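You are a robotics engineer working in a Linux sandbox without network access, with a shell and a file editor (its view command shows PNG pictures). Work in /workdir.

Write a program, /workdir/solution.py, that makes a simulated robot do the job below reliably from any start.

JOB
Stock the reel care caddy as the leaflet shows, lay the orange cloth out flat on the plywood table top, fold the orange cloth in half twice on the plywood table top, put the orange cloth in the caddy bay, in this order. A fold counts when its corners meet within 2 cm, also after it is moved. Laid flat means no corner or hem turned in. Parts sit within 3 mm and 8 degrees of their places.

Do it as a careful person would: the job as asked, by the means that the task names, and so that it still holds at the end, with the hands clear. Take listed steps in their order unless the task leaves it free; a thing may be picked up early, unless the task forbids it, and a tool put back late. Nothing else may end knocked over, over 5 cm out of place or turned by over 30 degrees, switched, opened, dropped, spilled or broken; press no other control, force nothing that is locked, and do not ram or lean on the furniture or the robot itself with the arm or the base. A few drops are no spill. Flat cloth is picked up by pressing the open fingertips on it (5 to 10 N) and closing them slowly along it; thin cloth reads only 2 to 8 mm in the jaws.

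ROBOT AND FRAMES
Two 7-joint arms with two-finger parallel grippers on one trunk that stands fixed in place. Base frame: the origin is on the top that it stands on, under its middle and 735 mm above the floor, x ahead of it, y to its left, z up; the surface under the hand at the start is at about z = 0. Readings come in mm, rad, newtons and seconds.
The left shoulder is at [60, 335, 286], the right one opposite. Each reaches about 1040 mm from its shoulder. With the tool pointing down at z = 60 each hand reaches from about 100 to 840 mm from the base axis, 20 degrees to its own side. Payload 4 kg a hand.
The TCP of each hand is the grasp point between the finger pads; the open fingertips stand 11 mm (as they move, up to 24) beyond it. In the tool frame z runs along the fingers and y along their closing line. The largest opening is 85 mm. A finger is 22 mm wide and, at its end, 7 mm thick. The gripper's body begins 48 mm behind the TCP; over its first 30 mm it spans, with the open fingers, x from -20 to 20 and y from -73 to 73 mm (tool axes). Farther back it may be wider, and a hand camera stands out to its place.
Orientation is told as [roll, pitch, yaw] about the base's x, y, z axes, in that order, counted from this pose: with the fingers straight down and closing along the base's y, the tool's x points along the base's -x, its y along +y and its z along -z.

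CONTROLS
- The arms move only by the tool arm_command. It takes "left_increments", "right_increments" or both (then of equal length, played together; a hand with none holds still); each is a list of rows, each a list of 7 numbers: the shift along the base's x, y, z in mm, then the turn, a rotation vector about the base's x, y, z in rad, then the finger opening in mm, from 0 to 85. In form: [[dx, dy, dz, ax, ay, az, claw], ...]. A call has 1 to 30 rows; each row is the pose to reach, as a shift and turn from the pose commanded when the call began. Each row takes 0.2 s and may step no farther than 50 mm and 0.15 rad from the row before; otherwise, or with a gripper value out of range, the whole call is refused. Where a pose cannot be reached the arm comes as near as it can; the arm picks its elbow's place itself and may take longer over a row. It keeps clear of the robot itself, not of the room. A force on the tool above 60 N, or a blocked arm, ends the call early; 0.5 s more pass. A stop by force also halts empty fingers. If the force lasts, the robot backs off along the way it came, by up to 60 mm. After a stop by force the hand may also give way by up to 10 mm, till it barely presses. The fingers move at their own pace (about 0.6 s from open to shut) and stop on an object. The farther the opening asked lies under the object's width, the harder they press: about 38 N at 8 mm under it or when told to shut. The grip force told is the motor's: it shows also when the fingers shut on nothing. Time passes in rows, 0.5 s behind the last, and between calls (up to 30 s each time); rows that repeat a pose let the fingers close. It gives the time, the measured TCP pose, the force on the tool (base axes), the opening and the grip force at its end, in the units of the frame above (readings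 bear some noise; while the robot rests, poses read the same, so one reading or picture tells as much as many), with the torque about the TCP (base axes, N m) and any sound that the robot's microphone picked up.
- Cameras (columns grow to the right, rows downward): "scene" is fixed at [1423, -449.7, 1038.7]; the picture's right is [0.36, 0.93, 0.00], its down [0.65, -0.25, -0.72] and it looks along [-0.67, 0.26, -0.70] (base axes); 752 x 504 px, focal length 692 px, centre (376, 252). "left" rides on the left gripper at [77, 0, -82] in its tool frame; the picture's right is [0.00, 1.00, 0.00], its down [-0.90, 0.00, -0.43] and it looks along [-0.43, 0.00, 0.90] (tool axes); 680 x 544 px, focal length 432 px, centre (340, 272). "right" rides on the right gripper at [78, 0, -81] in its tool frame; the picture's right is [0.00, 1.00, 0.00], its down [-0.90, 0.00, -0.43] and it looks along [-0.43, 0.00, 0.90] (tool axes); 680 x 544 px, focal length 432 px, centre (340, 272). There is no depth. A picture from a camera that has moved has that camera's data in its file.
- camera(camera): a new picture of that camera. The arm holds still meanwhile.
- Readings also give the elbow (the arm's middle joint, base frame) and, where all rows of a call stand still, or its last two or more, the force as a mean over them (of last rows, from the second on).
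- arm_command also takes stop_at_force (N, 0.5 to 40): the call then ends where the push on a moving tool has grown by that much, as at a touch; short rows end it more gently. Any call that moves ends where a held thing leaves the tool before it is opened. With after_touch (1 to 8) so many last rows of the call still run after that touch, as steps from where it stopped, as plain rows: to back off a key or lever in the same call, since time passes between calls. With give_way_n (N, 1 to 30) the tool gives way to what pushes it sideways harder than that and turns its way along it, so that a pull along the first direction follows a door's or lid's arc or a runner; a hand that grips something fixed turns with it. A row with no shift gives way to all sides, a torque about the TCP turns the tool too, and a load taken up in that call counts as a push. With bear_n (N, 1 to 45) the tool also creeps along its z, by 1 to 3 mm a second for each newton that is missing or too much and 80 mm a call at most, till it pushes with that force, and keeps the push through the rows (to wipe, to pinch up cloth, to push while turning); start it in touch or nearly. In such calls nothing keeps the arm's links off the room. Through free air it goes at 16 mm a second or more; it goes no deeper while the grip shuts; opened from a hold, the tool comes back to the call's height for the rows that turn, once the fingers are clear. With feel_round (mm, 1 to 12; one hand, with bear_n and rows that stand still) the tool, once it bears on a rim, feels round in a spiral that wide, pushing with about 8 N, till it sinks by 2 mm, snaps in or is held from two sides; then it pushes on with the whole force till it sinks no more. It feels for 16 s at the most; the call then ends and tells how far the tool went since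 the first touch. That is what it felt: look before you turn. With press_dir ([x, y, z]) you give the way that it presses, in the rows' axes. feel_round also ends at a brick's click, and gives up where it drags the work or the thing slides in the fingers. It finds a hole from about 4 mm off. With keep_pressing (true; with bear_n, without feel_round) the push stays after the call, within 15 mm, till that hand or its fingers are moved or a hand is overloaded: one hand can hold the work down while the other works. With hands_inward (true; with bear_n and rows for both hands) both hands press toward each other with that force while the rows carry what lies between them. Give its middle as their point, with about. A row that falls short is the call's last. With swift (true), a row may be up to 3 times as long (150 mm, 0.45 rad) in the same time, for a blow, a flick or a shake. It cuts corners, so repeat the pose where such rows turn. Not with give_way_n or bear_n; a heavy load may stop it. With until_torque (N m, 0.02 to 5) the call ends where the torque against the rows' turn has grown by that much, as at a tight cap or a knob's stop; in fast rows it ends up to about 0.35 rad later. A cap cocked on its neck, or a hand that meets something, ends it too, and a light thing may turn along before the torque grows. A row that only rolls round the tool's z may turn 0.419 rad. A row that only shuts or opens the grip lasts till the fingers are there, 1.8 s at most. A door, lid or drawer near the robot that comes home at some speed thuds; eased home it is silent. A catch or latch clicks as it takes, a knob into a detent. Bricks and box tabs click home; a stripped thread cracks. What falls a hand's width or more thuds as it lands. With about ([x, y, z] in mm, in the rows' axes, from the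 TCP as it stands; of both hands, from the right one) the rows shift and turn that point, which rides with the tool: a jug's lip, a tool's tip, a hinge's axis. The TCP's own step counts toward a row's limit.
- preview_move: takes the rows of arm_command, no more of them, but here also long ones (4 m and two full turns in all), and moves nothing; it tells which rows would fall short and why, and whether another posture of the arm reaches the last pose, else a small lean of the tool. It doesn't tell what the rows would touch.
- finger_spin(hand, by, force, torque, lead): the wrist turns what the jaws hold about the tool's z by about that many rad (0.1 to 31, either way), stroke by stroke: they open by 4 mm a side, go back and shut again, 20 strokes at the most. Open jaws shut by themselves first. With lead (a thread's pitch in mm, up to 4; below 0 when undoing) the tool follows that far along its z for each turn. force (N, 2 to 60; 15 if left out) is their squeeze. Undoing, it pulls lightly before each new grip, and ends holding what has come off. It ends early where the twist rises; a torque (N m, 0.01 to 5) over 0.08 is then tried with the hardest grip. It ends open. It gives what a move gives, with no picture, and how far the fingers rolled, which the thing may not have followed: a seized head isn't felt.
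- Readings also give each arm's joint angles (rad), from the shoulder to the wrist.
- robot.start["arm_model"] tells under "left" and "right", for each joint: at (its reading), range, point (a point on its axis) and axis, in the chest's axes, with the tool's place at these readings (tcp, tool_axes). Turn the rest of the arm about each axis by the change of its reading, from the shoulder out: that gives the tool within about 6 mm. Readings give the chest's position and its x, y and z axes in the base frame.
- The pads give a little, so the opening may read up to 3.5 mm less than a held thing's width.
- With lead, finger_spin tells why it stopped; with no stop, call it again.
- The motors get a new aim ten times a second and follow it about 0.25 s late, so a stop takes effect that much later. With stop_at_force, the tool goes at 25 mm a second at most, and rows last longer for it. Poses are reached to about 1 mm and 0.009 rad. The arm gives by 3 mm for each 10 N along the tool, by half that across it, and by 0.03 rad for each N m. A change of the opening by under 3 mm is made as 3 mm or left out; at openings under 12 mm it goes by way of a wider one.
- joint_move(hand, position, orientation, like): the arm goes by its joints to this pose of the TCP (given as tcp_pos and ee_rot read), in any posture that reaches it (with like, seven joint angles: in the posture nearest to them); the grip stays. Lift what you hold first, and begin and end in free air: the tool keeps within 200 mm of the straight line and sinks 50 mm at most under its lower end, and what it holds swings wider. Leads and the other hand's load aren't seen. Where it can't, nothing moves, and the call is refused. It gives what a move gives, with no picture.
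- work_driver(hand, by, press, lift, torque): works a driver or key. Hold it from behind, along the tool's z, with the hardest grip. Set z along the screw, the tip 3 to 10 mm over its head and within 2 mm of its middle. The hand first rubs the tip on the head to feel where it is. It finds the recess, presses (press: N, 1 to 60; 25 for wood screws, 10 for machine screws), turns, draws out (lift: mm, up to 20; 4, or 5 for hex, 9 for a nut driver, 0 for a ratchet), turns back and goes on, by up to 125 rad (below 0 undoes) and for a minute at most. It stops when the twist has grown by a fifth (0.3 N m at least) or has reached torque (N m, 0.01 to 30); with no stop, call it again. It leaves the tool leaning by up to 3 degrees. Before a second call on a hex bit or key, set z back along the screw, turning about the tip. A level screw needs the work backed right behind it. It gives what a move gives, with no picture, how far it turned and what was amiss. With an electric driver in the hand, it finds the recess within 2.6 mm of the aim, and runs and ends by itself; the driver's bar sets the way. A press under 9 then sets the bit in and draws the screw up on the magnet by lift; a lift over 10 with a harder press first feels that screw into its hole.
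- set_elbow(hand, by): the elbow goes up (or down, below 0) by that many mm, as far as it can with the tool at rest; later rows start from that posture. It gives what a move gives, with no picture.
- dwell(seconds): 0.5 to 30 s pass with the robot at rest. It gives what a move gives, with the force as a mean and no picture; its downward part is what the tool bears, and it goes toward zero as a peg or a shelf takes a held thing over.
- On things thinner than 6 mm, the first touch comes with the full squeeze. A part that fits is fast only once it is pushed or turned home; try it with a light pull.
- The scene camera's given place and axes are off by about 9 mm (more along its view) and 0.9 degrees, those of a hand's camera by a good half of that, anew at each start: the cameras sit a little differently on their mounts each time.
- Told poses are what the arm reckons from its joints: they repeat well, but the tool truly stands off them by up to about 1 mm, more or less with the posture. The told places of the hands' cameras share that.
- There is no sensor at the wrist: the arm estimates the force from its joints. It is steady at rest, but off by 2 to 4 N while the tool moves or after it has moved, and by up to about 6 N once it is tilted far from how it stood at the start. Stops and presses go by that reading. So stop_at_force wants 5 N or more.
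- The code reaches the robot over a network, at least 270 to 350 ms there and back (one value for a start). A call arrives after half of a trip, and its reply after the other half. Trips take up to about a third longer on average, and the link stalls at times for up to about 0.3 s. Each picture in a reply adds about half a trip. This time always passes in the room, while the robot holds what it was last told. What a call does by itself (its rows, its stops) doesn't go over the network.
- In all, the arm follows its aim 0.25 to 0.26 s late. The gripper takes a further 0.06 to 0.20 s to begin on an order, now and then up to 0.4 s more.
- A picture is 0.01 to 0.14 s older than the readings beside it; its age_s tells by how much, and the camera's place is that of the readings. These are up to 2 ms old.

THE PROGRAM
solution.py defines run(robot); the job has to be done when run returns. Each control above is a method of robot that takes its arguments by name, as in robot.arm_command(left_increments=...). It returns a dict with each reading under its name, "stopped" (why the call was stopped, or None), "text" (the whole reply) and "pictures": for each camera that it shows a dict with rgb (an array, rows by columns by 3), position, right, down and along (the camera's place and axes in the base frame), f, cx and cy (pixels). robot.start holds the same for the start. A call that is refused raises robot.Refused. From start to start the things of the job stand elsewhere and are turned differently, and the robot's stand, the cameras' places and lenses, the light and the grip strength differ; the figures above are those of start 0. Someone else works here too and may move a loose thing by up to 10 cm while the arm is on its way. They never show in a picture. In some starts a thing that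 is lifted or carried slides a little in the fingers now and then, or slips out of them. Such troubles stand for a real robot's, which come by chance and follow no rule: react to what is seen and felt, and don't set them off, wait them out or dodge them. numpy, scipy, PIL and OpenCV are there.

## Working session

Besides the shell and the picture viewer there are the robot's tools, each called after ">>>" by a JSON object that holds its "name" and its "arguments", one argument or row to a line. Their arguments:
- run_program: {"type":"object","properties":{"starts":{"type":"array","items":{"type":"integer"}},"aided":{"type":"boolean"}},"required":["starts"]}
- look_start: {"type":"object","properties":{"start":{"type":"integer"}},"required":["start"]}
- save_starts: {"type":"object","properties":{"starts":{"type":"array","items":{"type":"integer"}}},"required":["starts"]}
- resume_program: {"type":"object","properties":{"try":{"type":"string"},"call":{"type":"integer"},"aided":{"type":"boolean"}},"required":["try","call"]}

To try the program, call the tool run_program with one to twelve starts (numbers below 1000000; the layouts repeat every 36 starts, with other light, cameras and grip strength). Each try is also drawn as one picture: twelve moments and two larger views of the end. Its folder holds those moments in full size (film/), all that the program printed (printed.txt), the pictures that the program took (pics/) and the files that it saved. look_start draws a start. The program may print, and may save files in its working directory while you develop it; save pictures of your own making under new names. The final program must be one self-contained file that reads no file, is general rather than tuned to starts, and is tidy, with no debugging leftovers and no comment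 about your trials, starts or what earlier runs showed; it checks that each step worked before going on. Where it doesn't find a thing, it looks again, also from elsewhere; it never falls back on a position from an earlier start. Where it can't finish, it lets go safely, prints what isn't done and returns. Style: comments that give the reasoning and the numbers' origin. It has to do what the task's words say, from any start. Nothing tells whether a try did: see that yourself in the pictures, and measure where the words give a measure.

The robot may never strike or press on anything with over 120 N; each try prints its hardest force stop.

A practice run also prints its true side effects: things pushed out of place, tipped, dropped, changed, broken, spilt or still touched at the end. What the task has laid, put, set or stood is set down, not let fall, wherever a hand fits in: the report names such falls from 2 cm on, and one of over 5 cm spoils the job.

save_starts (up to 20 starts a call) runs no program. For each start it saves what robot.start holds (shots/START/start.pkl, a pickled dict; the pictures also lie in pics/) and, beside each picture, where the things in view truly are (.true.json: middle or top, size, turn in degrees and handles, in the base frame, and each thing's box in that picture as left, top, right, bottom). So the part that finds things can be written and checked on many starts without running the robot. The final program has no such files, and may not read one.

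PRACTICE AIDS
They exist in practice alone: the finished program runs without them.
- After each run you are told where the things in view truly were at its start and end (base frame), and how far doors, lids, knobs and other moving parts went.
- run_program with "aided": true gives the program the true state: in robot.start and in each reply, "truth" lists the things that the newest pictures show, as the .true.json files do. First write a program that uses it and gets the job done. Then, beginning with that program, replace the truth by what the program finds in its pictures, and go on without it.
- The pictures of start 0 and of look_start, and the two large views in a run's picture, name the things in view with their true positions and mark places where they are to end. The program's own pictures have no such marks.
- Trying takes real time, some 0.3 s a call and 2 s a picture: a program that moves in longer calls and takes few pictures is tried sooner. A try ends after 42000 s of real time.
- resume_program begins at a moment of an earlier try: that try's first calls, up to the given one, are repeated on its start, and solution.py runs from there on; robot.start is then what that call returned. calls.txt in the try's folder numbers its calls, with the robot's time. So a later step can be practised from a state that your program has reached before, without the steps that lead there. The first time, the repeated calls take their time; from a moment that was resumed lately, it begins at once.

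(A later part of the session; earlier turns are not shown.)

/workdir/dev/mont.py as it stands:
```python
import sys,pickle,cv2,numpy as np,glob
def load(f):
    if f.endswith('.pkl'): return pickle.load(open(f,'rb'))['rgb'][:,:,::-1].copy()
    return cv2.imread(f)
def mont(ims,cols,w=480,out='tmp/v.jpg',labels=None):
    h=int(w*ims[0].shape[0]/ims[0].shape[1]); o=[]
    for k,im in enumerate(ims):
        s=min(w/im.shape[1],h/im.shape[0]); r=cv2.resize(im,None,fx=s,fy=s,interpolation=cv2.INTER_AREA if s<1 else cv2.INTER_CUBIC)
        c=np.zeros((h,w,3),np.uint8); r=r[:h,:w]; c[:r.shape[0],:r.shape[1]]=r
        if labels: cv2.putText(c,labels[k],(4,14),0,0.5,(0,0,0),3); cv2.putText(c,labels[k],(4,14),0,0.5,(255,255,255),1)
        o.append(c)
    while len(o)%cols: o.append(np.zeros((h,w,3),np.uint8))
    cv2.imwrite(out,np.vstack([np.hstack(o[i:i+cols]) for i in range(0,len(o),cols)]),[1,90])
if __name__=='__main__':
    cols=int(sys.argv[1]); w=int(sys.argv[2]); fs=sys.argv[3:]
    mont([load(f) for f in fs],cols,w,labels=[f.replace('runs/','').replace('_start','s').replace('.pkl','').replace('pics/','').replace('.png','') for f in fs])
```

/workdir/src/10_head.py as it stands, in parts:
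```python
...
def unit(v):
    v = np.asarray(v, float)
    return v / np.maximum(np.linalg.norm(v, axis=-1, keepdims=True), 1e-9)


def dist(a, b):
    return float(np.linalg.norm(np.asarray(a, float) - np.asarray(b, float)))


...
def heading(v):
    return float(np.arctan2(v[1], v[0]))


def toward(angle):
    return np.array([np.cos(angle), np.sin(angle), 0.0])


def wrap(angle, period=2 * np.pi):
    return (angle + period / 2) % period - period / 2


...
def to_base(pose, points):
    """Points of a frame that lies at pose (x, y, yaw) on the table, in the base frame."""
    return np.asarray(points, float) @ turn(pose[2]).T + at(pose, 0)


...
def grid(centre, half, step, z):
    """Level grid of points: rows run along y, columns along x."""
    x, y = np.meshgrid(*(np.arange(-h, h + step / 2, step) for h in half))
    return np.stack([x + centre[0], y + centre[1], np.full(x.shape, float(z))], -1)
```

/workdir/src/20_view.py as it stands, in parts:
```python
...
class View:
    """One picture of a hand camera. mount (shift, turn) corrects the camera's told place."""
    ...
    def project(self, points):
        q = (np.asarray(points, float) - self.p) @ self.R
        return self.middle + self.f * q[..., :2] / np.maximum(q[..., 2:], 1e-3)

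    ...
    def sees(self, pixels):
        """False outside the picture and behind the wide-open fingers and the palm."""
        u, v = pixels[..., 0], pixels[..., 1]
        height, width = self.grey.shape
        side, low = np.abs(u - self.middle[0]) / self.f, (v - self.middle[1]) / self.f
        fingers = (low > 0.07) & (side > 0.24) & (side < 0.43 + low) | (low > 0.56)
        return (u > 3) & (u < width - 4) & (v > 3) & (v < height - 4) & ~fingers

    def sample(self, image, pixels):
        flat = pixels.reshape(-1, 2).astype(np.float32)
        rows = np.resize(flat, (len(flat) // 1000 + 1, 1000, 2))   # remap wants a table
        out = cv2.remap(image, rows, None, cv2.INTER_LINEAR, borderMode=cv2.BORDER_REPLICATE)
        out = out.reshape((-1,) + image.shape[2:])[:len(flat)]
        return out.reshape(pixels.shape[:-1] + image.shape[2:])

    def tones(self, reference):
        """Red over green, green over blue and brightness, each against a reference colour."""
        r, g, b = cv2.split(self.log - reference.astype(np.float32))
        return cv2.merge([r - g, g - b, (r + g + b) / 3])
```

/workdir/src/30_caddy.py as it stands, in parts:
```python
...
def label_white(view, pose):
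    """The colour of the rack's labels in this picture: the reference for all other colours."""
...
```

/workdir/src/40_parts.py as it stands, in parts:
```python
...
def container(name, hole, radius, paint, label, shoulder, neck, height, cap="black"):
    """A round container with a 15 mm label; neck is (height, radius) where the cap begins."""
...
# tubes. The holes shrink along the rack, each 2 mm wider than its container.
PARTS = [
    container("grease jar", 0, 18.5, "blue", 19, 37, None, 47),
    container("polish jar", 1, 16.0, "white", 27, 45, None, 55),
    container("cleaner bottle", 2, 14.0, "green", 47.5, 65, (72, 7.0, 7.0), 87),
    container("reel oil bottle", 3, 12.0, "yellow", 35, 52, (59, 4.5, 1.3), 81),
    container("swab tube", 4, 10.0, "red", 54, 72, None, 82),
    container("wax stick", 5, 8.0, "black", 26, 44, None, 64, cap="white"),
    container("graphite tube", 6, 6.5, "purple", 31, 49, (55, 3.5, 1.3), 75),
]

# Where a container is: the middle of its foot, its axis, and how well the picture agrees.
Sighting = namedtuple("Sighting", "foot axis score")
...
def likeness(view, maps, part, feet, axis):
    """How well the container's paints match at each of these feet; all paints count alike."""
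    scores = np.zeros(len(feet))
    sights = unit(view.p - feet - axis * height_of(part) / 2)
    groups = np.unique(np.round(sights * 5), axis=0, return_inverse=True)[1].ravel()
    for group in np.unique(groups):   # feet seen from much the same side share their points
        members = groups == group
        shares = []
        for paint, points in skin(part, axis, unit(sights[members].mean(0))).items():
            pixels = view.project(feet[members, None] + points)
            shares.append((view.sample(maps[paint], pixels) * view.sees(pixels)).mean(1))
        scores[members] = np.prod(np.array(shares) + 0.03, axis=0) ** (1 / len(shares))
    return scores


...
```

View /workdir/tmp/v.jpg

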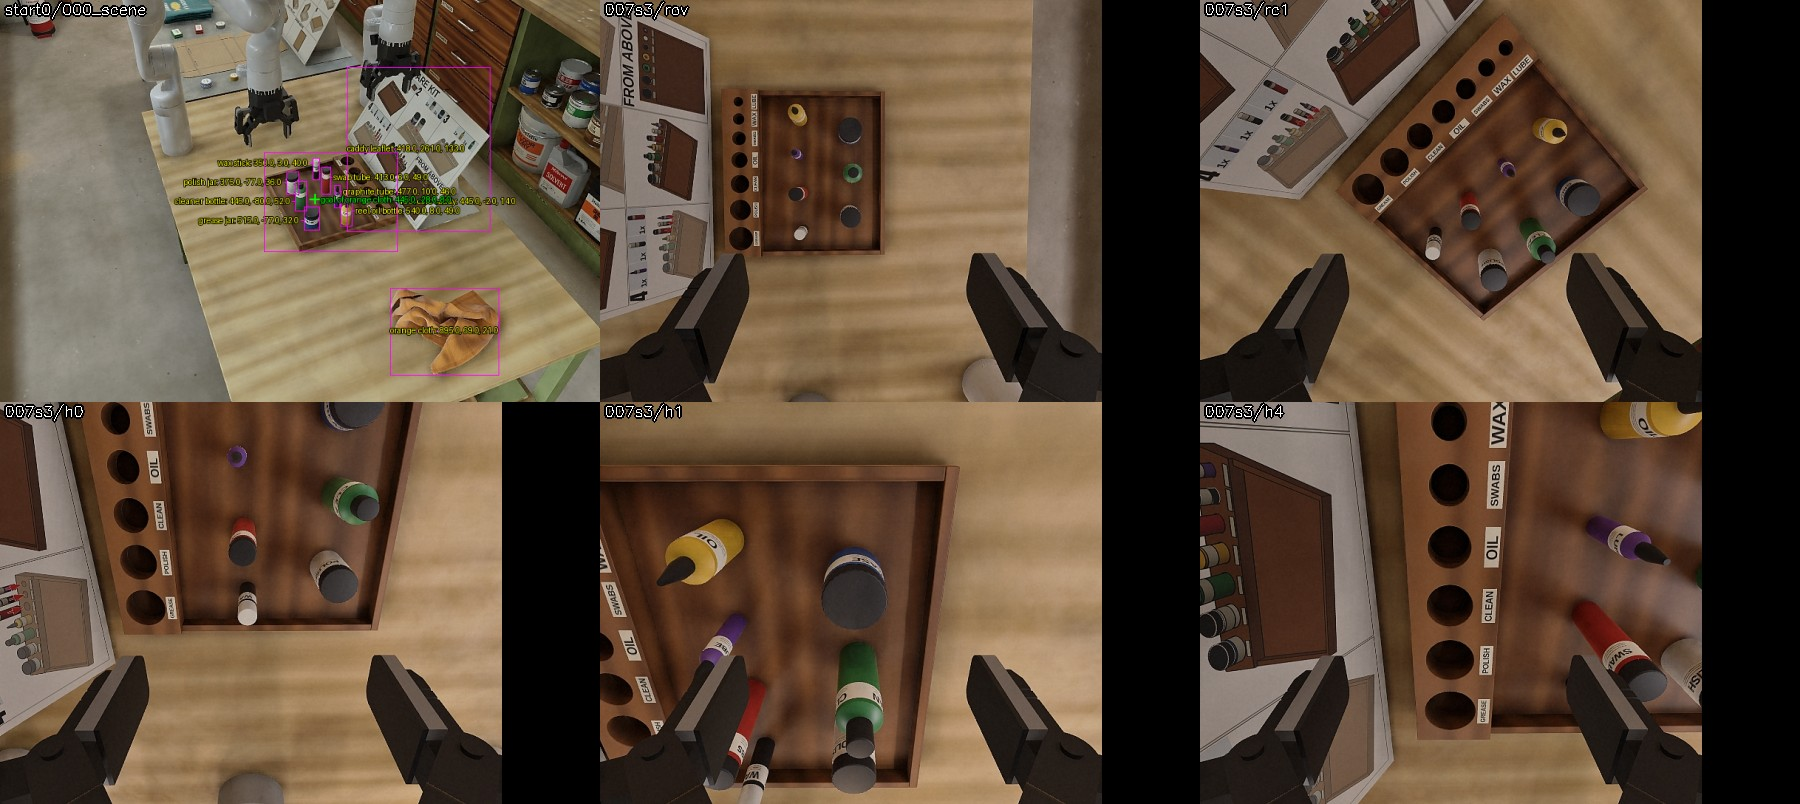

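```bash
cd /workdir; python3 dev/mont.py 3 620 runs/006_start{2,7,10,13,17,22}/a3.pkl; cat dev/e3.py; cat runs/006_start17/log.txt | cut -c1-260
```

```text
def pinch(b, h, xy, Q, w=36, force=7):
    g = np.array([xy[0], xy[1], 0.0]) - 24 * Q[:, 2] * [1, 1, 0]; g[2] = tip_drop(Q, w)
    b.go(h, (g + [0, 0, 90], Q, w), (g + [0, 0, 20], Q, w), (g + [0, 0, 4], Q, w, 2)); b.say('above', h)
    b.go(h, (None, None, w, 5), *[(None, None, x, 1) for x in (w * .75, w * .5, w * .25, 0, 0, 0)], bear_n=force, press_dir=[0, 0, -1]); b.say('closed', h)
def overhead(b, name, c=(760, -130)):
    p, Q = look_pose(np.array([c[0] - 60, c[1] - 10, 500.]), [c[0] - 60, c[1], 0], (1, 0, 0)); b.go('right', (p, Q, 85))
    b.shot('right', name); o, c = own(b); log(name, o.tolist(), c['lies_open'], c['top_z'], np.linalg.norm(o - np.roll(o, 1, 0), axis=1))
    return o
def run(robot):
    b = Bot(robot)
    o, c = own(b); log(c)
    b.go('left', (b.pos('left') + [0, 0, 150], None, None))
    b.jm('left', [600, 150, 400], tool(160, 30, -20), like=[0.3, 0.5, 0, 1.3, 0, 1.0, 0]); b.say('jm', 'left')
    b.jm('right', [600, -200, 300], tool(200, 20, 20)); b.say('jm')
    for h, k in (('left', 3), ('right', 0)):
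        inw = np.array(c['centre']) - o[k]; inw[2] = 0; inw /= np.linalg.norm(inw)
        g = o[k] + 22 * inw; g[2] = 22
        Q = reach_pose(h, g, min_tilt=35, L=712, yaw_off=0)
        pinch(b, h, g, Q); b.shot(h, 'p' + h)
    yl, yr = 10, -260
    def pair(x, z, t, wid=0):
        a, c = np.array([x, yl - wid, z]), np.array([x, yr + wid, z])
        return (a, fpose('left', a, -20, t), None), (c, fpose('right', c, 10, t), None)
    l0, r0 = (b.cmd['left'][0] + [0, 0, 100], None, None), (b.cmd['right'][0] + [0, 0, 100], None, None)
    seq = [(l0, r0), pair(800, 300, 50, 20), pair(830, 380, 55)]
    both(b, *zip(*seq), step=30); b.say('up', 'left'); b.say('up'); b.shot('scene', 's1'); log(b.cloth())
    seq = [pair(930, 320, 55), pair(880, 260, 50), pair(760, 130, 30), pair(660, 50, 15), pair(630, 28, 15)]
    both(b, *zip(*seq), step=22); b.say('down', 'left'); b.say('down'); b.shot('scene', 's2'); log(b.cloth())
    b.shot('left', 'l2'); b.shot('right', 'r2')
    up = lambda h, dz, w: (b.cmd[h][0] + [0, 0, dz], None, w)
    both(b, [up('left', -2, 40), up('left', 0, 40), up('left', 100, 40), ([500, 120, 350], None, 85)], [up('right', -2, 40), up('right', 0, 40), up('right', 100, 40), up('right', 200, 85)])
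    o = overhead(b, 'a3'); b.shot('scene', 's3')
    b.say('end')
{'name': 'orange cloth', 'centre': [885.0, -16.0, 20.0], 'corners': [[983.0, 42.0, 12.0], [839.0, 119.0, 1.0], [788.0, -70.0, 39.0], [984.0, -63.0, 28.0]], 'top_z': 62.0, 'own_corners': [[817.0, -101.0, 1.0], [888.0, -43.0, 1.0], [982.0, -60.0, 44.0], [839.0, 
[20s real, 10.3s] jm: pos [600.1 150.5 399.7] cmd [600.1 150.5 399.7] rpy [ -0.3  29.9 159.7] F [-1.6, -0.7, -0.2] w 85.2 0.1 q [0.122, 0.258, -0.253, 1.401, 0.082, 0.969, -0.026] stop 
[34s real, 17.0s] jm: pos [ 599.8 -199.9  299.6] cmd [ 599.8 -199.9  299.6] rpy [  -0.1   19.9 -159.8] F [-2.4, -1.0, -1.1] w 85.2 0.1 q [0.74, 0.428, 0.805, 1.513, -0.487, 1.025, 0.513] stop 
[45s real, 20.6s] above: pos [833.  101.4  29.6] cmd [832.9 102.1  28.7] rpy [  0.3  34.9 163.4] F [-1.0, 0.3, -0.6] w 35.6 0.0 q [0.241, 1.117, -0.093, 1.098, 0.187, 0.323, -0.124] stop 
[73s real, 25.1s] closed: pos [835.4 102.   25.9] cmd [835.4 102.   25.9] rpy [  0.5  35.8 163.8] F [-2.6, 1.7, 7.4] w 2.0 41.8 q [0.241, 1.124, -0.087, 1.107, 0.185, 0.291, -0.129] stop 
[106s real, 28.9s] above: pos [818.1 -88.3  29.6] cmd [817.7 -88.1  28.7] rpy [   0.    35.1 -162.2] F [-0.5, -1.7, 0.1] w 36.4 0.2 q [0.506, 1.119, 0.435, 1.171, -0.942, 0.398, 0.675] stop 
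[205s real, 37.3s] closed: pos [820.  -86.   29.8] cmd [820.  -86.   29.8] rpy [  -0.6   35.7 -162.5] F [-1.8, 0.2, 6.9] w 8.0 4.4 q [0.496, 1.117, 0.414, 1.173, -0.949, 0.38, 0.689] stop 
[255s real, 41.8s] up: pos [825.6   3.2 372.7] cmd [830.  10. 380.] rpy [  0.3  54.7 159.7] F [-1.4, -4.2, 0.2] w 2.0 42.3 q [0.398, 0.702, -0.049, 1.049, 0.187, 0.445, -0.19] stop 
[255s real, 41.8s] up: pos [ 827.3 -255.8  371. ] cmd [ 830. -260.  380.] rpy [   0.7   54.4 -169. ] F [-1.0, 5.2, -2.6] w 2.4 32.0 q [0.342, 0.574, 0.497, 1.335, -0.92, 0.463, 0.805] stop 
{'name': 'orange cloth', 'centre': [864.0, -175.0, 287.0], 'corners': [[902.0, -272.0, 187.0], [875.0, -8.0, 344.0], [835.0, 0.0, 351.0], [834.0, -286.0, 341.0]], 'top_z': 380.0, 'own_corners': [[827.0, -260.0, 265.0], [902.0, -272.0, 187.0], [864.0, -94.0, 11
[319s real, 48.5s] down: pos [629.7   0.5  27.9] cmd [630.  10.  28.] rpy [  0.7  15.5 159.8] F [3.5, -9.1, 3.9] w 2.0 41.3 q [0.515, 0.942, -0.047, 1.351, 0.134, 0.585, -0.284] stop 
[319s real, 48.5s] down: pos [ 632.3 -254.4   27.4] cmd [ 630. -260.   28.] rpy [   0.1   15.4 -169.3] F [1.1, 9.5, 7.2] w 2.4 32.1 q [0.429, 0.853, 0.497, 1.696, -0.836, 0.522, 0.759] stop 
{'name': 'orange cloth', 'centre': [729.0, -175.0, 5.0], 'corners': [[904.0, -69.0, 1.0], [624.0, 3.0, 3.0], [630.0, -287.0, 10.0], [819.0, -345.0, 8.0]], 'top_z': 24.0, 'own_corners': [[698.0, -246.0, 1.0], [819.0, -345.0, 8.0], [904.0, -69.0, 1.0], [624.0, 3
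a3 [[705.0, -267.0, 1.0], [821.0, -345.0, 8.0], [907.0, -72.0, 2.0], [609.0, 12.0, 1.0]] 0.77 24.0 [295.1 140.  286.3 309.6]
[365s real, 55.3s] end: pos [ 662.6 -139.9  383.7] cmd [ 665.2 -137.9  393.1] rpy [ -0.6  24.8 179.5] F [-0.5, 0.5, -2.1] w 84.8 0.1 q [0.841, 0.571, 0.927, 1.096, -0.436, 1.234, -0.052] stop 
```

View /workdir/tmp/v.jpg

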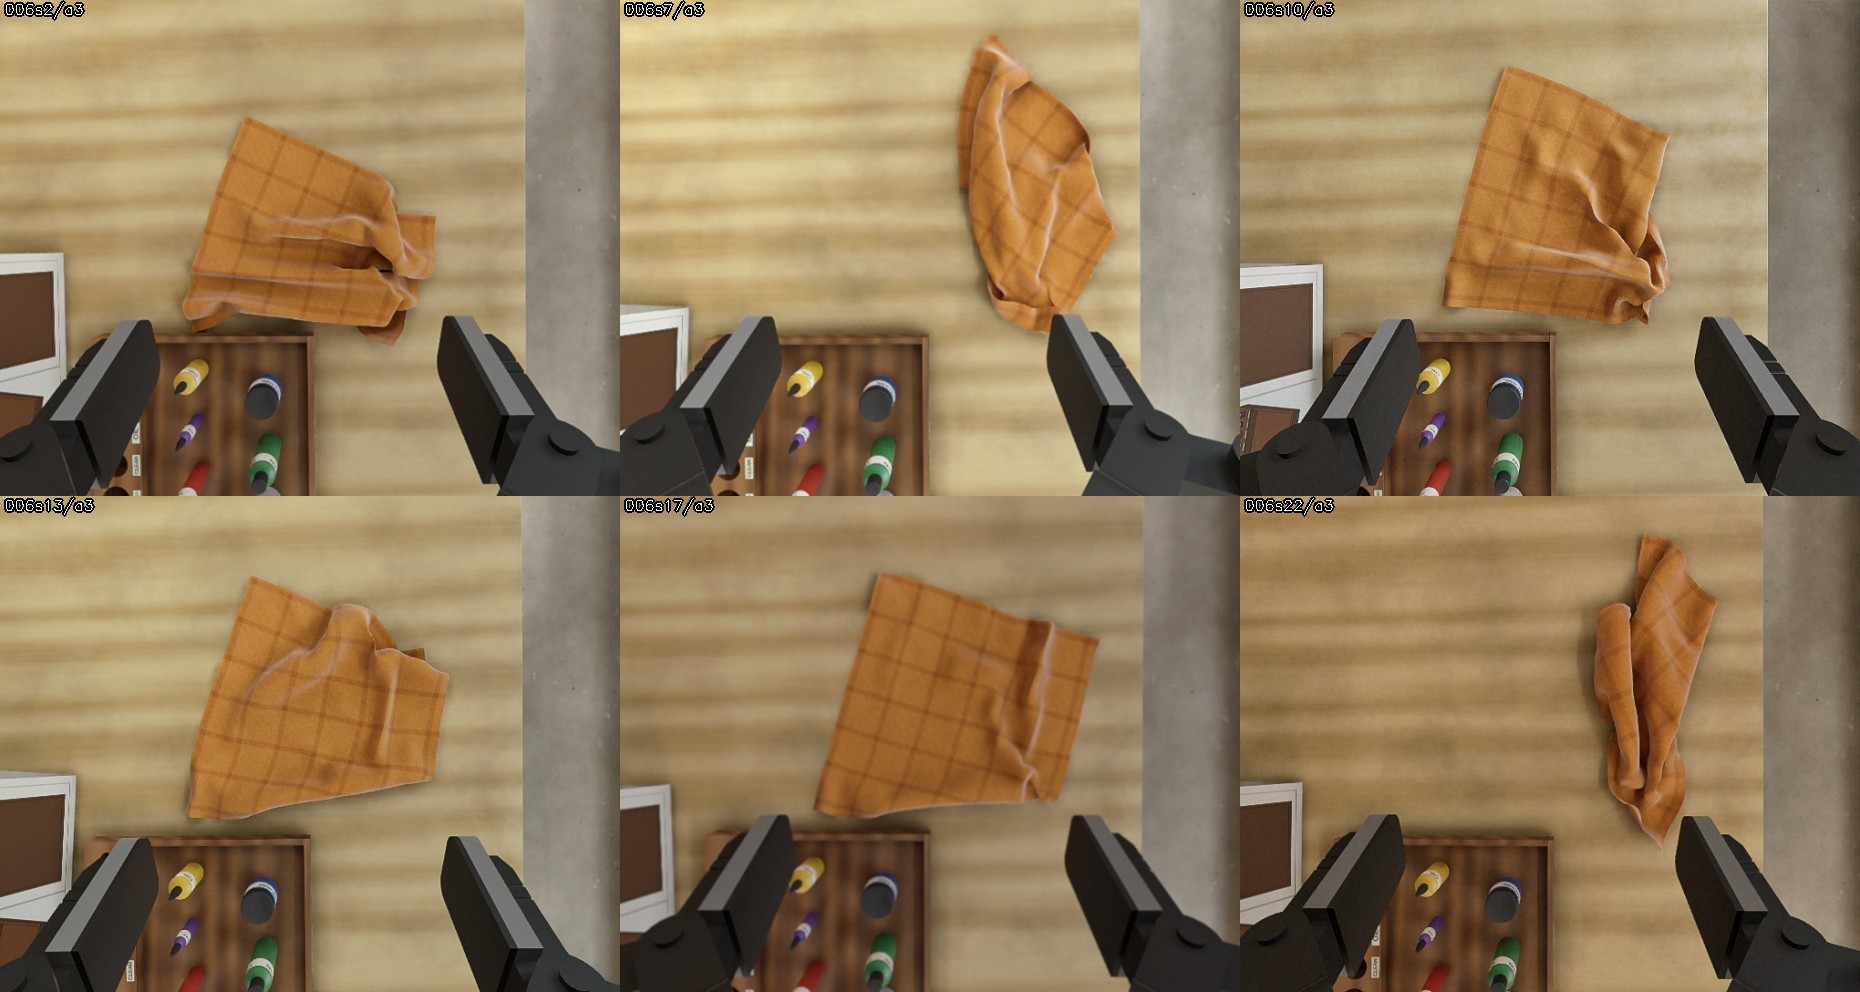

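```bash
cd /workdir; python3 - <<'E'
import pickle,numpy as np
np.set_printoptions(precision=1,suppress=True)
for s in (0,1,5,31):
    d=pickle.load(open(f'shots/{s}/start.pkl','rb'))
    if s==0: print(d.keys()); print(d['arm_model']['left'])
    print(s,d['chest position'],d['left_tcp_pos'],d['right_tcp_pos'],d['left_ee_rot'],d['right_ee_rot'],d['left_gripper_width'])
import glob
P=[]
for s in range(36):
    d=pickle.load(open(f'shots/{s}/start.pkl','rb')); P.append(np.r_[d['left_tcp_pos'],d['right_tcp_pos'],d['chest position']])
P=np.array(P); print(P.min(0),P.max(0))
E
cat runs/007_start31/log.txt | cut -c1-230
```

```text
dict_keys(['stopped', 'text', 'clock', 'left_tcp_pos', 'left_ee_rot', 'left_force', 'left_ft_torque', 'left_gripper_width', 'left_grip_force', 'left_joint angles', 'left_elbow', 'right_tcp_pos', 'right_ee_rot', 'right_force', 'right_ft_torque', 'right_gripper_width', 'right_grip_force', 'right_joint angles', 'right_elbow', 'chest position', 'chest axes', 'pictures', 'arm_model'])
{'at': [-0.01606, 0.32306, -0.62605, 1.54566, 0.19181, 1.33535, 2.51205], 'range': [[-3.05433, 3.05433], [-2.19911, 2.19911], [-3.05433, 3.05433], [0.03491, 2.53073], [-3.05433, 3.05433], [-2.04204, 2.04204], [-3.05433, 3.05433]], 'point': [[60.0, 330.0, -128.3], [59.9, 335.4, 0.0], [126.6, 342.8, 199.5], [189.9, 338.7, 400.2], [350.2, 214.0, 352.8], [433.3, 153.1, 328.1], [433.1, 152.9, 160.6]], 'axis': [[0.0, 0.0, -1.0], [-0.0161, 0.9999, 0.0], [0.3174, 0.0051, 0.9483], [0.5425, 0.8192, -0.186], [0.7855, -0.5732, -0.2333], [0.5893, 0.8079, -0.0006], [-0.0004, -0.0005, -1.0]], 'slides': [False, False, False, False, False, False, False], 'tcp': [433.0, 152.8, 18.6], 'tool_axes': [[-1.0, 0.0007, 0.0004], [0.0007, 1.0, -0.0005], [-0.0004, -0.0005, -1.0]]}
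0 [-0.0, -0.2, 285.8] [433.1, 153.0, 304.3] [432.6, -156.7, 254.3] [0.0, 0.0, -0.002] [-0.002, -0.002, 0.0] 85.0
1 [-0.0, 0.0, 285.9] [376.3, -3.3, 251.0] [377.4, -534.8, 327.5] [0.002, 0.002, 0.003] [0.0, 0.0, 0.0] 85.2
5 [-0.1, 0.1, 285.8] [414.0, 199.8, 277.6] [502.4, -207.7, 280.5] [0.0, 0.002, -0.002] [-0.002, 0.0, -0.002] 85.3
31 [-0.0, -0.1, 285.8] [536.0, -86.0, 314.1] [396.5, -484.9, 328.0] [0.0, 0.0, 0.0] [0.0, 0.002, 0.0] 85.3
[ 374.6  -86.   240.7  377.4 -572.   240.8   -0.2   -0.2  285.6] [ 560.1  280.5  349.   502.4 -140.3  348.7    0.2    0.2  286. ]
[22s real, 8.7s] park: pos [380.1 400.2 449.8] cmd [380.1 400.2 449.8] rpy [   0.     0.1 -179.9] F [1.2, -0.6, 1.4] w 85.3 0.1 q [-0.07, 0.037, 0.161, 1.365, -0.007, 1.738, 0.227] stop 
[44s real, 17.8s] park: pos [ 379.8 -399.8  449.9] cmd [ 379.8 -399.8  449.9] rpy [   0.    0. -180.] F [-1.3, -0.4, -1.5] w 85.3 0.0 q [-0.026, 0.037, 0.204, 1.365, -0.007, 1.742, 0.23] stop 
[50s real, 20.8s] ov[389.5 -63.7 455.1]: pos [389.  -63.5 455.3] cmd [389.  -63.5 455.3] rpy [   2.2   22.2 -179.2] F [-0.3, -1.5, -0.2] w 85.3 0.1 q [0.546, 0.106, -0.422, 1.356, 0.38, 1.492, -0.949] stop 
[59s real, 23.7s] c0[ 313.  -158.7  243. ]: pos [ 313.4 -159.5  242.6] cmd [ 313.4 -159.5  242.6] rpy [ -1.6   4.5 142.5] F [-0.4, 0.2, 0.8] w 85.3 0.1 q [0.382, 0.049, -0.286, 2.04, 0.099, 1.011, -1.372] stop 
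[71s real, 27.2s] c1[ 316.7 -169.4  307.6]: pos [ 317.3 -169.   307.8] cmd [ 317.3 -169.   307.8] rpy [  -0.6    8.7 -147.1] F [-1.8, -1.9, 0.8] w 85.3 0.1 q [0.346, -0.103, -0.171, 1.963, -0.04, 1.127, 0.073] stop 
[80s real, 30.7s] c2[ 325.7 -179.9  214.6]: pos [ 325.3 -179.7  214.4] cmd [ 325.3 -179.7  214.4] rpy [  1.5   2.9 -77.2] F [-1.3, -0.6, 0.4] w 85.3 0.1 q [0.346, 0.091, -0.131, 2.098, -0.04, 0.916, 1.34] stop 
[92s real, 34.8s] parked: pos [ 379.9 -400.3  450.4] cmd [ 379.9 -400.3  450.4] rpy [  0.3   0.3 179.9] F [-0.4, 1.1, -1.3] w 85.3 0.1 q [-0.014, 0.033, 0.213, 1.367, -0.003, 1.737, 0.227] stop 
[100s real, 38.2s] ov[389.5 -63.7 455.1]: pos [389.4 -64.2 455.5] cmd [389.4 -64.2 455.5] rpy [   2.2   22.2 -179. ] F [-1.6, 0.6, 0.5] w 85.3 0.0 q [0.799, 0.344, -0.433, 1.068, 0.489, 1.571, -1.157] stop 
[116s real, 43.3s] c0[ 329.9 -157.5  245.2]: pos [ 329.6 -157.   245. ] cmd [ 329.6 -157.   245. ] rpy [ 0.2  2.8 47.1] F [-0.6, 0.4, 0.8] w 85.3 0.1 q [0.628, 0.785, -0.899, 1.152, 0.552, 1.428, 0.894] stop 
[127s real, 46.8s] c1[ 319.2 -160.6  309.5]: pos [ 319.6 -160.6  309.7] cmd [ 319.6 -160.6  309.7] rpy [ -1.6   6.8 117.2] F [0.0, 0.7, 1.2] w 85.3 0.0 q [0.766, 0.588, -0.635, 1.157, 0.394, 1.388, -0.255] stop 
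[137s real, 50.3s] c2[ 307.7 -167.5  214.1]: pos [ 307.7 -167.7  214.1] cmd [ 307.7 -167.7  214.1] rpy [  -1.3    3.5 -172.5] F [-0.2, 1.0, 1.4] w 85.3 0.0 q [0.991, 0.681, -0.293, 1.213, 0.258, 1.288, -1.428] stop 
[146s real, 53.5s] hover: pos [ 249.1 -181.2  230.1] cmd [ 249.1 -181.2  230.1] rpy [  0.    0.  134.9] F [-0.6, 0.1, 0.1] w 85.3 0.1 q [0.927, 0.684, -0.557, 1.225, 0.353, 1.325, -0.677] stop 
[154s real, 56.1s] hover: pos [ 275.1 -312.9  129.9] cmd [ 275.1 -312.9  129.9] rpy [  0.    0.  134.9] F [-0.6, 0.1, 0.6] w 85.3 0.1 q [1.121, 1.103, -0.463, 0.658, 0.414, 1.44, -0.614] stop 
[161s real, 58.7s] hover: pos [ 214.5 -138.9  129.4] cmd [ 214.5 -138.9  129.4] rpy [  0.    0.1 135. ] F [0.4, -0.9, -0.8] w 85.3 0.1 q [0.925, 0.686, -0.531, 1.592, 0.398, 0.972, -0.798] stop 
[168s real, 61.0s] hover: pos [ 308.7 -224.2  130.2] cmd [ 308.7 -224.2  130.2] rpy [  0.   -0.1 134.9] F [-0.7, -1.1, 0.3] w 85.3 0.1 q [0.92, 0.92, -0.518, 1.098, 0.431, 1.227, -0.62] stop 
[178s real, 63.1s] hover: pos [ 352.4 -135.6  130.3] cmd [ 352.4 -135.6  130.3] rpy [  0.1   0.  135. ] F [-0.6, -1.2, 0.8] w 85.3 0.1 q [0.724, 0.794, -0.529, 1.367, 0.417, 1.089, -0.529] stop 
[197s real, 70.4s] parked: pos [380.3 399.7 449.8] cmd [380.3 399.7 449.8] rpy [   0.2   -0.1 -179.8] F [-0.9, -0.4, -0.1] w 85.3 0.0 q [-0.258, 0.047, -0.042, 1.354, 0.0, 1.744, 0.213] stop 
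```

```bash
cd /workdir; python3 - <<'E'
import re
s=open('src/40_parts.py').read()
old=s[s.index('PARTS = ['):s.index('# Where a container is')]
new='''PARTS = [
    container("grease jar", 0, 18.5, "blue", 18, 36.5, None, 47),
    container("polish jar", 1, 16.0, "white", 26, 44.5, None, 55),
    container("cleaner bottle", 2, 14.0, "green", 47.5, 65, (72, 7.0, 7.0), 87),
    container("reel oil bottle", 3, 12.0, "yellow", 32, 49, (57, 4.5, 1.3), 81),
    container("swab tube", 4, 10.0, "red", 53, 71.5, None, 82),
    container("wax stick", 5, 8.0, "black", 27, 45, None, 64, cap="white"),
    container("graphite tube", 6, 6.5, "purple", 30, 48, (54, 3.5, 1.3), 75),
]

'''
s=s.replace(old,new).replace('+ 0.03, axis=0)','+ 0.004, axis=0)')
open('src/40_parts.py','w').write(s)
E
python3 dev/t6.py; cat > dev/t7.py <<'E'
import glob,pickle,time,os
for f in sorted(glob.glob('src/[1-4]*.py')): exec(open(f).read())
np.set_printoptions(precision=2,suppress=True,linewidth=170)
cal=pickle.load(open('tmp/cal007.pkl','rb'))
for (s,h),x in cal.items():
    pose=x[:3]; o=''
    for n in ['ov','c0','c1','c2']:
        v=View(pickle.load(open(f'runs/007_start{s}/{h}{n}.pkl','rb')),x[3:]); w=label_white(v,pose)
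        t=v.tones(w)
        def tone(c,half,z):
            px=v.project(to_base(pose,grid(c,half,4,z))); ok=v.sees(px)
            return np.median(v.sample(t,px)[ok],0) if ok.any() else np.zeros(3)
        o+=f'\n   {n} white {w} table {tone((0,-230),(200,70),0)} bay {tone((0,-26),(120,90),8)} floor {tone((0,-450),(300,30),0)}' if n in('ov','c2') else ''
    print(s,h,o)
E
python3 dev/t7.py
```

```text
grease jar 26 offset [ 0.74 -0.08] z too high by 0.6512855228910792 rms 0.31436322311868464
polish jar 28 offset [ 0.31 -0.5 ] z too high by 0.5517016034927563 rms 0.34576500532889276
cleaner bottle 18 offset [0.68 0.27] z too high by 0.02535558210011618 rms 0.3146635260256944
reel oil bottle 18 offset [0.68 0.15] z too high by 0.5727460602222912 rms 0.37486461490486334
swab tube 19 offset [0.54 0.08] z too high by 0.08513023290141715 rms 0.32550312713863394
wax stick 34 offset [ 0.32 -0.16] z too high by 0.24061948216789666 rms 0.24767426375182644
graphite tube 18 offset [ 0.44 -0.27] z too high by 0.49512530882025374 rms 0.30706998323091234
1 r 
   ov white [5.27 5.2  5.06] table [ 0.11  0.21 -0.29] bay [ 0.33  0.3  -1.02] floor [0. 0. 0.]
   c2 white [5.22 5.16 5.02] table [ 0.12  0.21 -0.38] bay [ 0.33  0.32 -1.02] floor [0. 0. 0.]
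1 l 
   ov white [5.26 5.19 5.07] table [ 0.11  0.2  -0.28] bay [ 0.33  0.31 -0.99] floor [0. 0. 0.]
   c2 white [5.28 5.22 5.1 ] table [ 0.11  0.16 -0.31] bay [ 0.3   0.25 -0.95] floor [0. 0. 0.]
3 r 
   ov white [5.11 5.   4.89] table [ 0.09  0.19 -0.19] bay [ 0.35  0.33 -1.07] floor [-0.   -0.   -0.23]
   c2 white [5.23 5.14 5.03] table [ 0.1   0.17 -0.25] bay [ 0.32  0.23 -1.04] floor [0. 0. 0.]
3 l 
   ov white [5.22 5.16 5.05] table [ 0.09  0.18 -0.18] bay [ 0.34  0.31 -1.  ] floor [ 0.   -0.01 -0.26]
   c2 white [5.31 5.26 5.16] table [ 0.1   0.16 -0.24] bay [ 0.3   0.21 -0.95] floor [0. 0. 0.]
5 r 
   ov white [5.2  5.15 5.07] table [ 0.09  0.17 -0.18] bay [ 0.32  0.3  -1.03] floor [ 0.   -0.01 -0.32]
   c2 white [5.31 5.28 5.21] table [ 0.08  0.13 -0.21] bay [ 0.28  0.19 -0.94] floor [0. 0. 0.]
5 l 
   ov white [5.32 5.25 5.15] table [ 0.08  0.16 -0.17] bay [ 0.31  0.29 -0.98] floor [-0.01 -0.01 -0.32]
   c2 white [5.32 5.28 5.2 ] table [ 0.09  0.16 -0.19] bay [ 0.28  0.21 -0.91] floor [0. 0. 0.]
31 r 
   ov white [5.29 5.25 5.11] table [ 0.08  0.15 -0.18] bay [ 0.31  0.27 -1.02] floor [0. 0. 0.]
   c2 white [5.31 5.28 5.16] table [ 0.1   0.19 -0.41] bay [ 0.31  0.29 -1.04] floor [0. 0. 0.]
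31 l 
   ov white [5.3  5.27 5.15] table [ 0.08  0.14 -0.11] bay [ 0.32  0.27 -1.  ] floor [0. 0. 0.]
   c2 white [5.31 5.29 5.18] table [ 0.1   0.16 -0.27] bay [ 0.3   0.25 -0.99] floor [0. 0. 0.]
34 r 
   ov white [5.09 5.06 4.97] table [ 0.08  0.18 -0.18] bay [ 0.32  0.33 -1.01] floor [ 0.   -0.01 -0.23]
   c2 white [5.18 5.17 5.09] table [ 0.1   0.17 -0.27] bay [ 0.3   0.24 -0.98] floor [0. 0. 0.]
34 l 
   ov white [5.24 5.15 5.06] table [ 0.09  0.18 -0.15] bay [ 0.31  0.32 -0.93] floor [ 0.   -0.01 -0.17]
   c2 white [5.35 5.28 5.2 ] table [ 0.1   0.17 -0.25] bay [ 0.27  0.2  -0.87] floor [0. 0. 0.]
```

```bash
cd /workdir; cat > src/25_arms.py <<'E'
# ---------------------------------------------------------------------------- the arms

# A pose is [x, y, z, facing, lean x, lean y, opening]: facing is the heading of the tool's
# x (the camera's side), lean the way and the angle that the fingers point off plumb.
SHOULDER = {"left": np.array([60.0, 335.0, 286.0]), "right": np.array([60.0, -335.0, 286.0])}
WRIST_BACK = 310.0      # from the TCP back to the wrist's centre, by the arm model
LONGEST = 712.0         # shoulder to wrist; the straight arm has 735 and is singular there
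SHORTEST = 290.0        # the elbow's limit allows 243
CAMERA, CAMERA_PITCH = np.array([77.5, 0.0, -81.5]), 0.445
WIDE = 85.0
DOWN_AXES = np.diag([-1.0, 1.0, -1.0])   # the tool's axes at roll = pitch = yaw = 0


def pose_at(p, facing, lean=(0, 0), opening=WIDE):
    return np.array([p[0], p[1], p[2], facing, lean[0], lean[1], opening], float)


def changed(pose, z=None, opening=None, by=(0, 0, 0)):
    pose = pose + [*by, 0, 0, 0, 0]
    pose[2] = pose[2] if z is None else z
    pose[6] = pose[6] if opening is None else opening
    return pose


def leaning(pose):
    return Rot.from_rotvec([pose[5], -pose[4], 0.0]).as_matrix()


def axes_of(pose):
    x = toward(pose[3])
    return leaning(pose) @ np.column_stack([x, np.cross(x, UP), -UP])


def outward(hand, p):
    """Level direction from the hand's shoulder to the point."""
    return unit(at(p[:3] - SHOULDER[hand], 0))


def least_lean(hand, p, way):
    """The least lean toward way that keeps the wrist in reach (cosine rule); inf if none does."""
    d = p[:3] - SHOULDER[hand]
    need = (d @ d + WRIST_BACK ** 2 - LONGEST ** 2) / (2 * WRIST_BACK)
    most = np.hypot(d @ way, d[2])
    if need > most:
        return np.inf
    return max(0.0, np.arcsin(max(need / most, -1.0)) - np.arctan2(-d[2], d @ way))


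def reaching(hand, pose):
    """The pose, leaning away from the shoulder by as much more as the arm needs to get there."""
    way = outward(hand, pose)
    for extra in np.arange(0, 1.3, 0.02):
        tried = pose + [0, 0, 0, 0, *(extra * way[:2]), 0]
        if dist(pose[:3] - WRIST_BACK * axes_of(tried)[:, 2], SHOULDER[hand]) <= LONGEST + 0.5:
            break
    return tried


def overlook(hand, spot, height):
    """A pose whose camera sees the spot from that height, as nearly from above as it can."""
    way = outward(hand, at(spot, 0))
    for back in sorted(range(-200, 600, 20), key=lambda b: abs(b - 60)):
        # Aiming 0.13 rad short puts the spot in the half of the picture free of fingers.
        pose = pose_at((0, 0, 0), heading(way),
                       way * (CAMERA_PITCH + np.arctan2(back, height) - 0.13))
        pose[:3] = at(spot, height) - back * way - axes_of(pose) @ CAMERA
        arm = pose[:3] - WRIST_BACK * axes_of(pose)[:, 2] - SHOULDER[hand]
        if np.linalg.norm(arm) <= LONGEST and arm @ way > 160:   # not over the first joint
            return pose
    return None


def parking(hand):
    return pose_at((380, np.sign(SHOULDER[hand][1]) * 400, 450), 0)


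class Rig:
    """Both arms and their cameras, moved by absolute poses."""

    def __init__(self, robot):
        self.robot, self.read = robot, robot.start
        self.opening = dict.fromkeys(HANDS, WIDE)
        self.mount = {hand: np.zeros(6) for hand in HANDS}

    def width(self, hand):
        return self.read[hand + "_gripper_width"]

    def force(self, hand):
        return np.array(self.read[hand + "_force"], float)

    def pose(self, hand):
        R = Rot.from_euler("xyz", self.read[hand + "_ee_rot"]).as_matrix() @ DOWN_AXES
        lean = unit(R[:2, 2]) * np.arccos(np.clip(-R[2, 2], -1, 1))
        pose = pose_at(self.read[hand + "_tcp_pos"], 0, lean, self.opening[hand])
        pose[3] = heading(leaning(pose).T @ R[:, 0])
        return pose

    def note(self, reply):
        self.read = {**self.read, **reply}
        return reply["stopped"]

    def move(self, ways, step=45.0, **options):
        """Pass through each hand's poses, in step with the other; gives why it stopped."""
        knots = {hand: np.array([self.pose(hand)] + list(way)) for hand, way in ways.items()}
        counts = 1
        for hand, knot in knots.items():
            # The last joint has its stop where the camera faces the shoulder: never turn past.
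            out = np.array([heading(outward(hand, pose)) for pose in knot])
            knot[:, 3] = out + wrap(knot[:, 3] - out)
            change = np.diff(knot, axis=0)
            angle = np.abs(change[:, 3]) + np.linalg.norm(change[:, 4:6], axis=1)
            shift = np.linalg.norm(change[:, :3], axis=1)
            counts = np.maximum(counts, np.ceil(np.maximum(shift / step, angle / 0.13)))
        rows = {hand: [changed(a + (b - a) * (k + 1) / n, opening=b[6])
                       for a, b, n in zip(knot, knot[1:], counts) for k in range(int(n))]
                for hand, knot in knots.items()}
        for first in range(0, int(counts.sum()), 30):
            call = {}
            for hand, poses in rows.items():
                now, poses = self.pose(hand), poses[first:first + 30]
                call[hand + "_increments"] = [
                    [*(pose[:3] - now[:3]).tolist(),
                     *Rot.from_matrix(axes_of(pose) @ axes_of(now).T).as_rotvec().tolist(),
                     float(pose[6])] for pose in poses]
                self.opening[hand] = poses[-1][6]
            stopped = self.note(self.robot.arm_command(**call, **options))
            if stopped:
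                return stopped
        return None

    def go(self, hand, *poses, **options):
        return self.move({hand: poses}, **options)

    def unwind(self, hand):
        """Park by the joints, with the elbow up and the wrist in the middle of its range."""
        pose = parking(hand)
        angles = Rot.from_matrix(axes_of(pose) @ DOWN_AXES).as_euler("xyz")
        self.note(self.robot.joint_move(hand=hand, position=pose[:3].tolist(),
                                        orientation=angles.tolist(),
                                        like=[0, 0.3, 0, 1.3, 0, 1.4, 0]))

    def look(self, hand):
        reply = self.robot.camera(camera=hand)
        self.note(reply)
        return View(reply["pictures"][hand], self.mount[hand])


E
python3 - <<'E'
import pickle,glob,numpy as np
import os
os.chdir('/workdir')
print(open('runs/007_start31/calls.txt').read()[:1500])
E
```

```text
1 1.3 s arm_command
2 8.7 s joint_move
3 17.8 s joint_move
4 20.8 s arm_command
5 21.1 s camera
6 23.7 s arm_command
7 24.0 s camera
8 27.2 s arm_command
9 27.5 s camera
10 30.7 s arm_command
11 31.0 s camera
12 34.8 s arm_command
13 38.2 s arm_command
14 38.5 s camera
15 43.3 s arm_command
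16 43.6 s camera
17 46.8 s arm_command
18 47.1 s camera
19 50.3 s arm_command
20 50.7 s camera
21 53.5 s arm_command
22 53.8 s camera
23 56.1 s arm_command
24 56.4 s camera
25 58.7 s arm_command
26 59.0 s camera
27 61.0 s arm_command
28 61.3 s camera
29 63.1 s arm_command
30 63.5 s camera
31 66.6 s arm_command
32 70.4 s arm_command
```

```bash
cd /workdir; python3 dev/mont.py 3 620 runs/007_start{1,31,5}/{rov,lov}.pkl; ls runs/006_start17/film; python3 - <<'E'
import cv2
a=cv2.imread('/workdir/tmp/v.jpg')
import pickle
ims=[pickle.load(open(f'/workdir/runs/006_start{s}/s2.pkl','rb'))['rgb'][:,:,::-1] for s in (17,10)]
import numpy as np
b=np.hstack([cv2.resize(i,(930,623),interpolation=cv2.INTER_CUBIC) for i in ims])
cv2.imwrite('/workdir/tmp/v.jpg',np.vstack([a,b]))
E
```

```text
00_0s.png
01_10s.png
02_17s.png
03_25s.png
04_37s.png
05_42s.png
06_42s.png
07_48s.png
08_49s.png
09_55s.png
10_56s.png
11_56s.png
```

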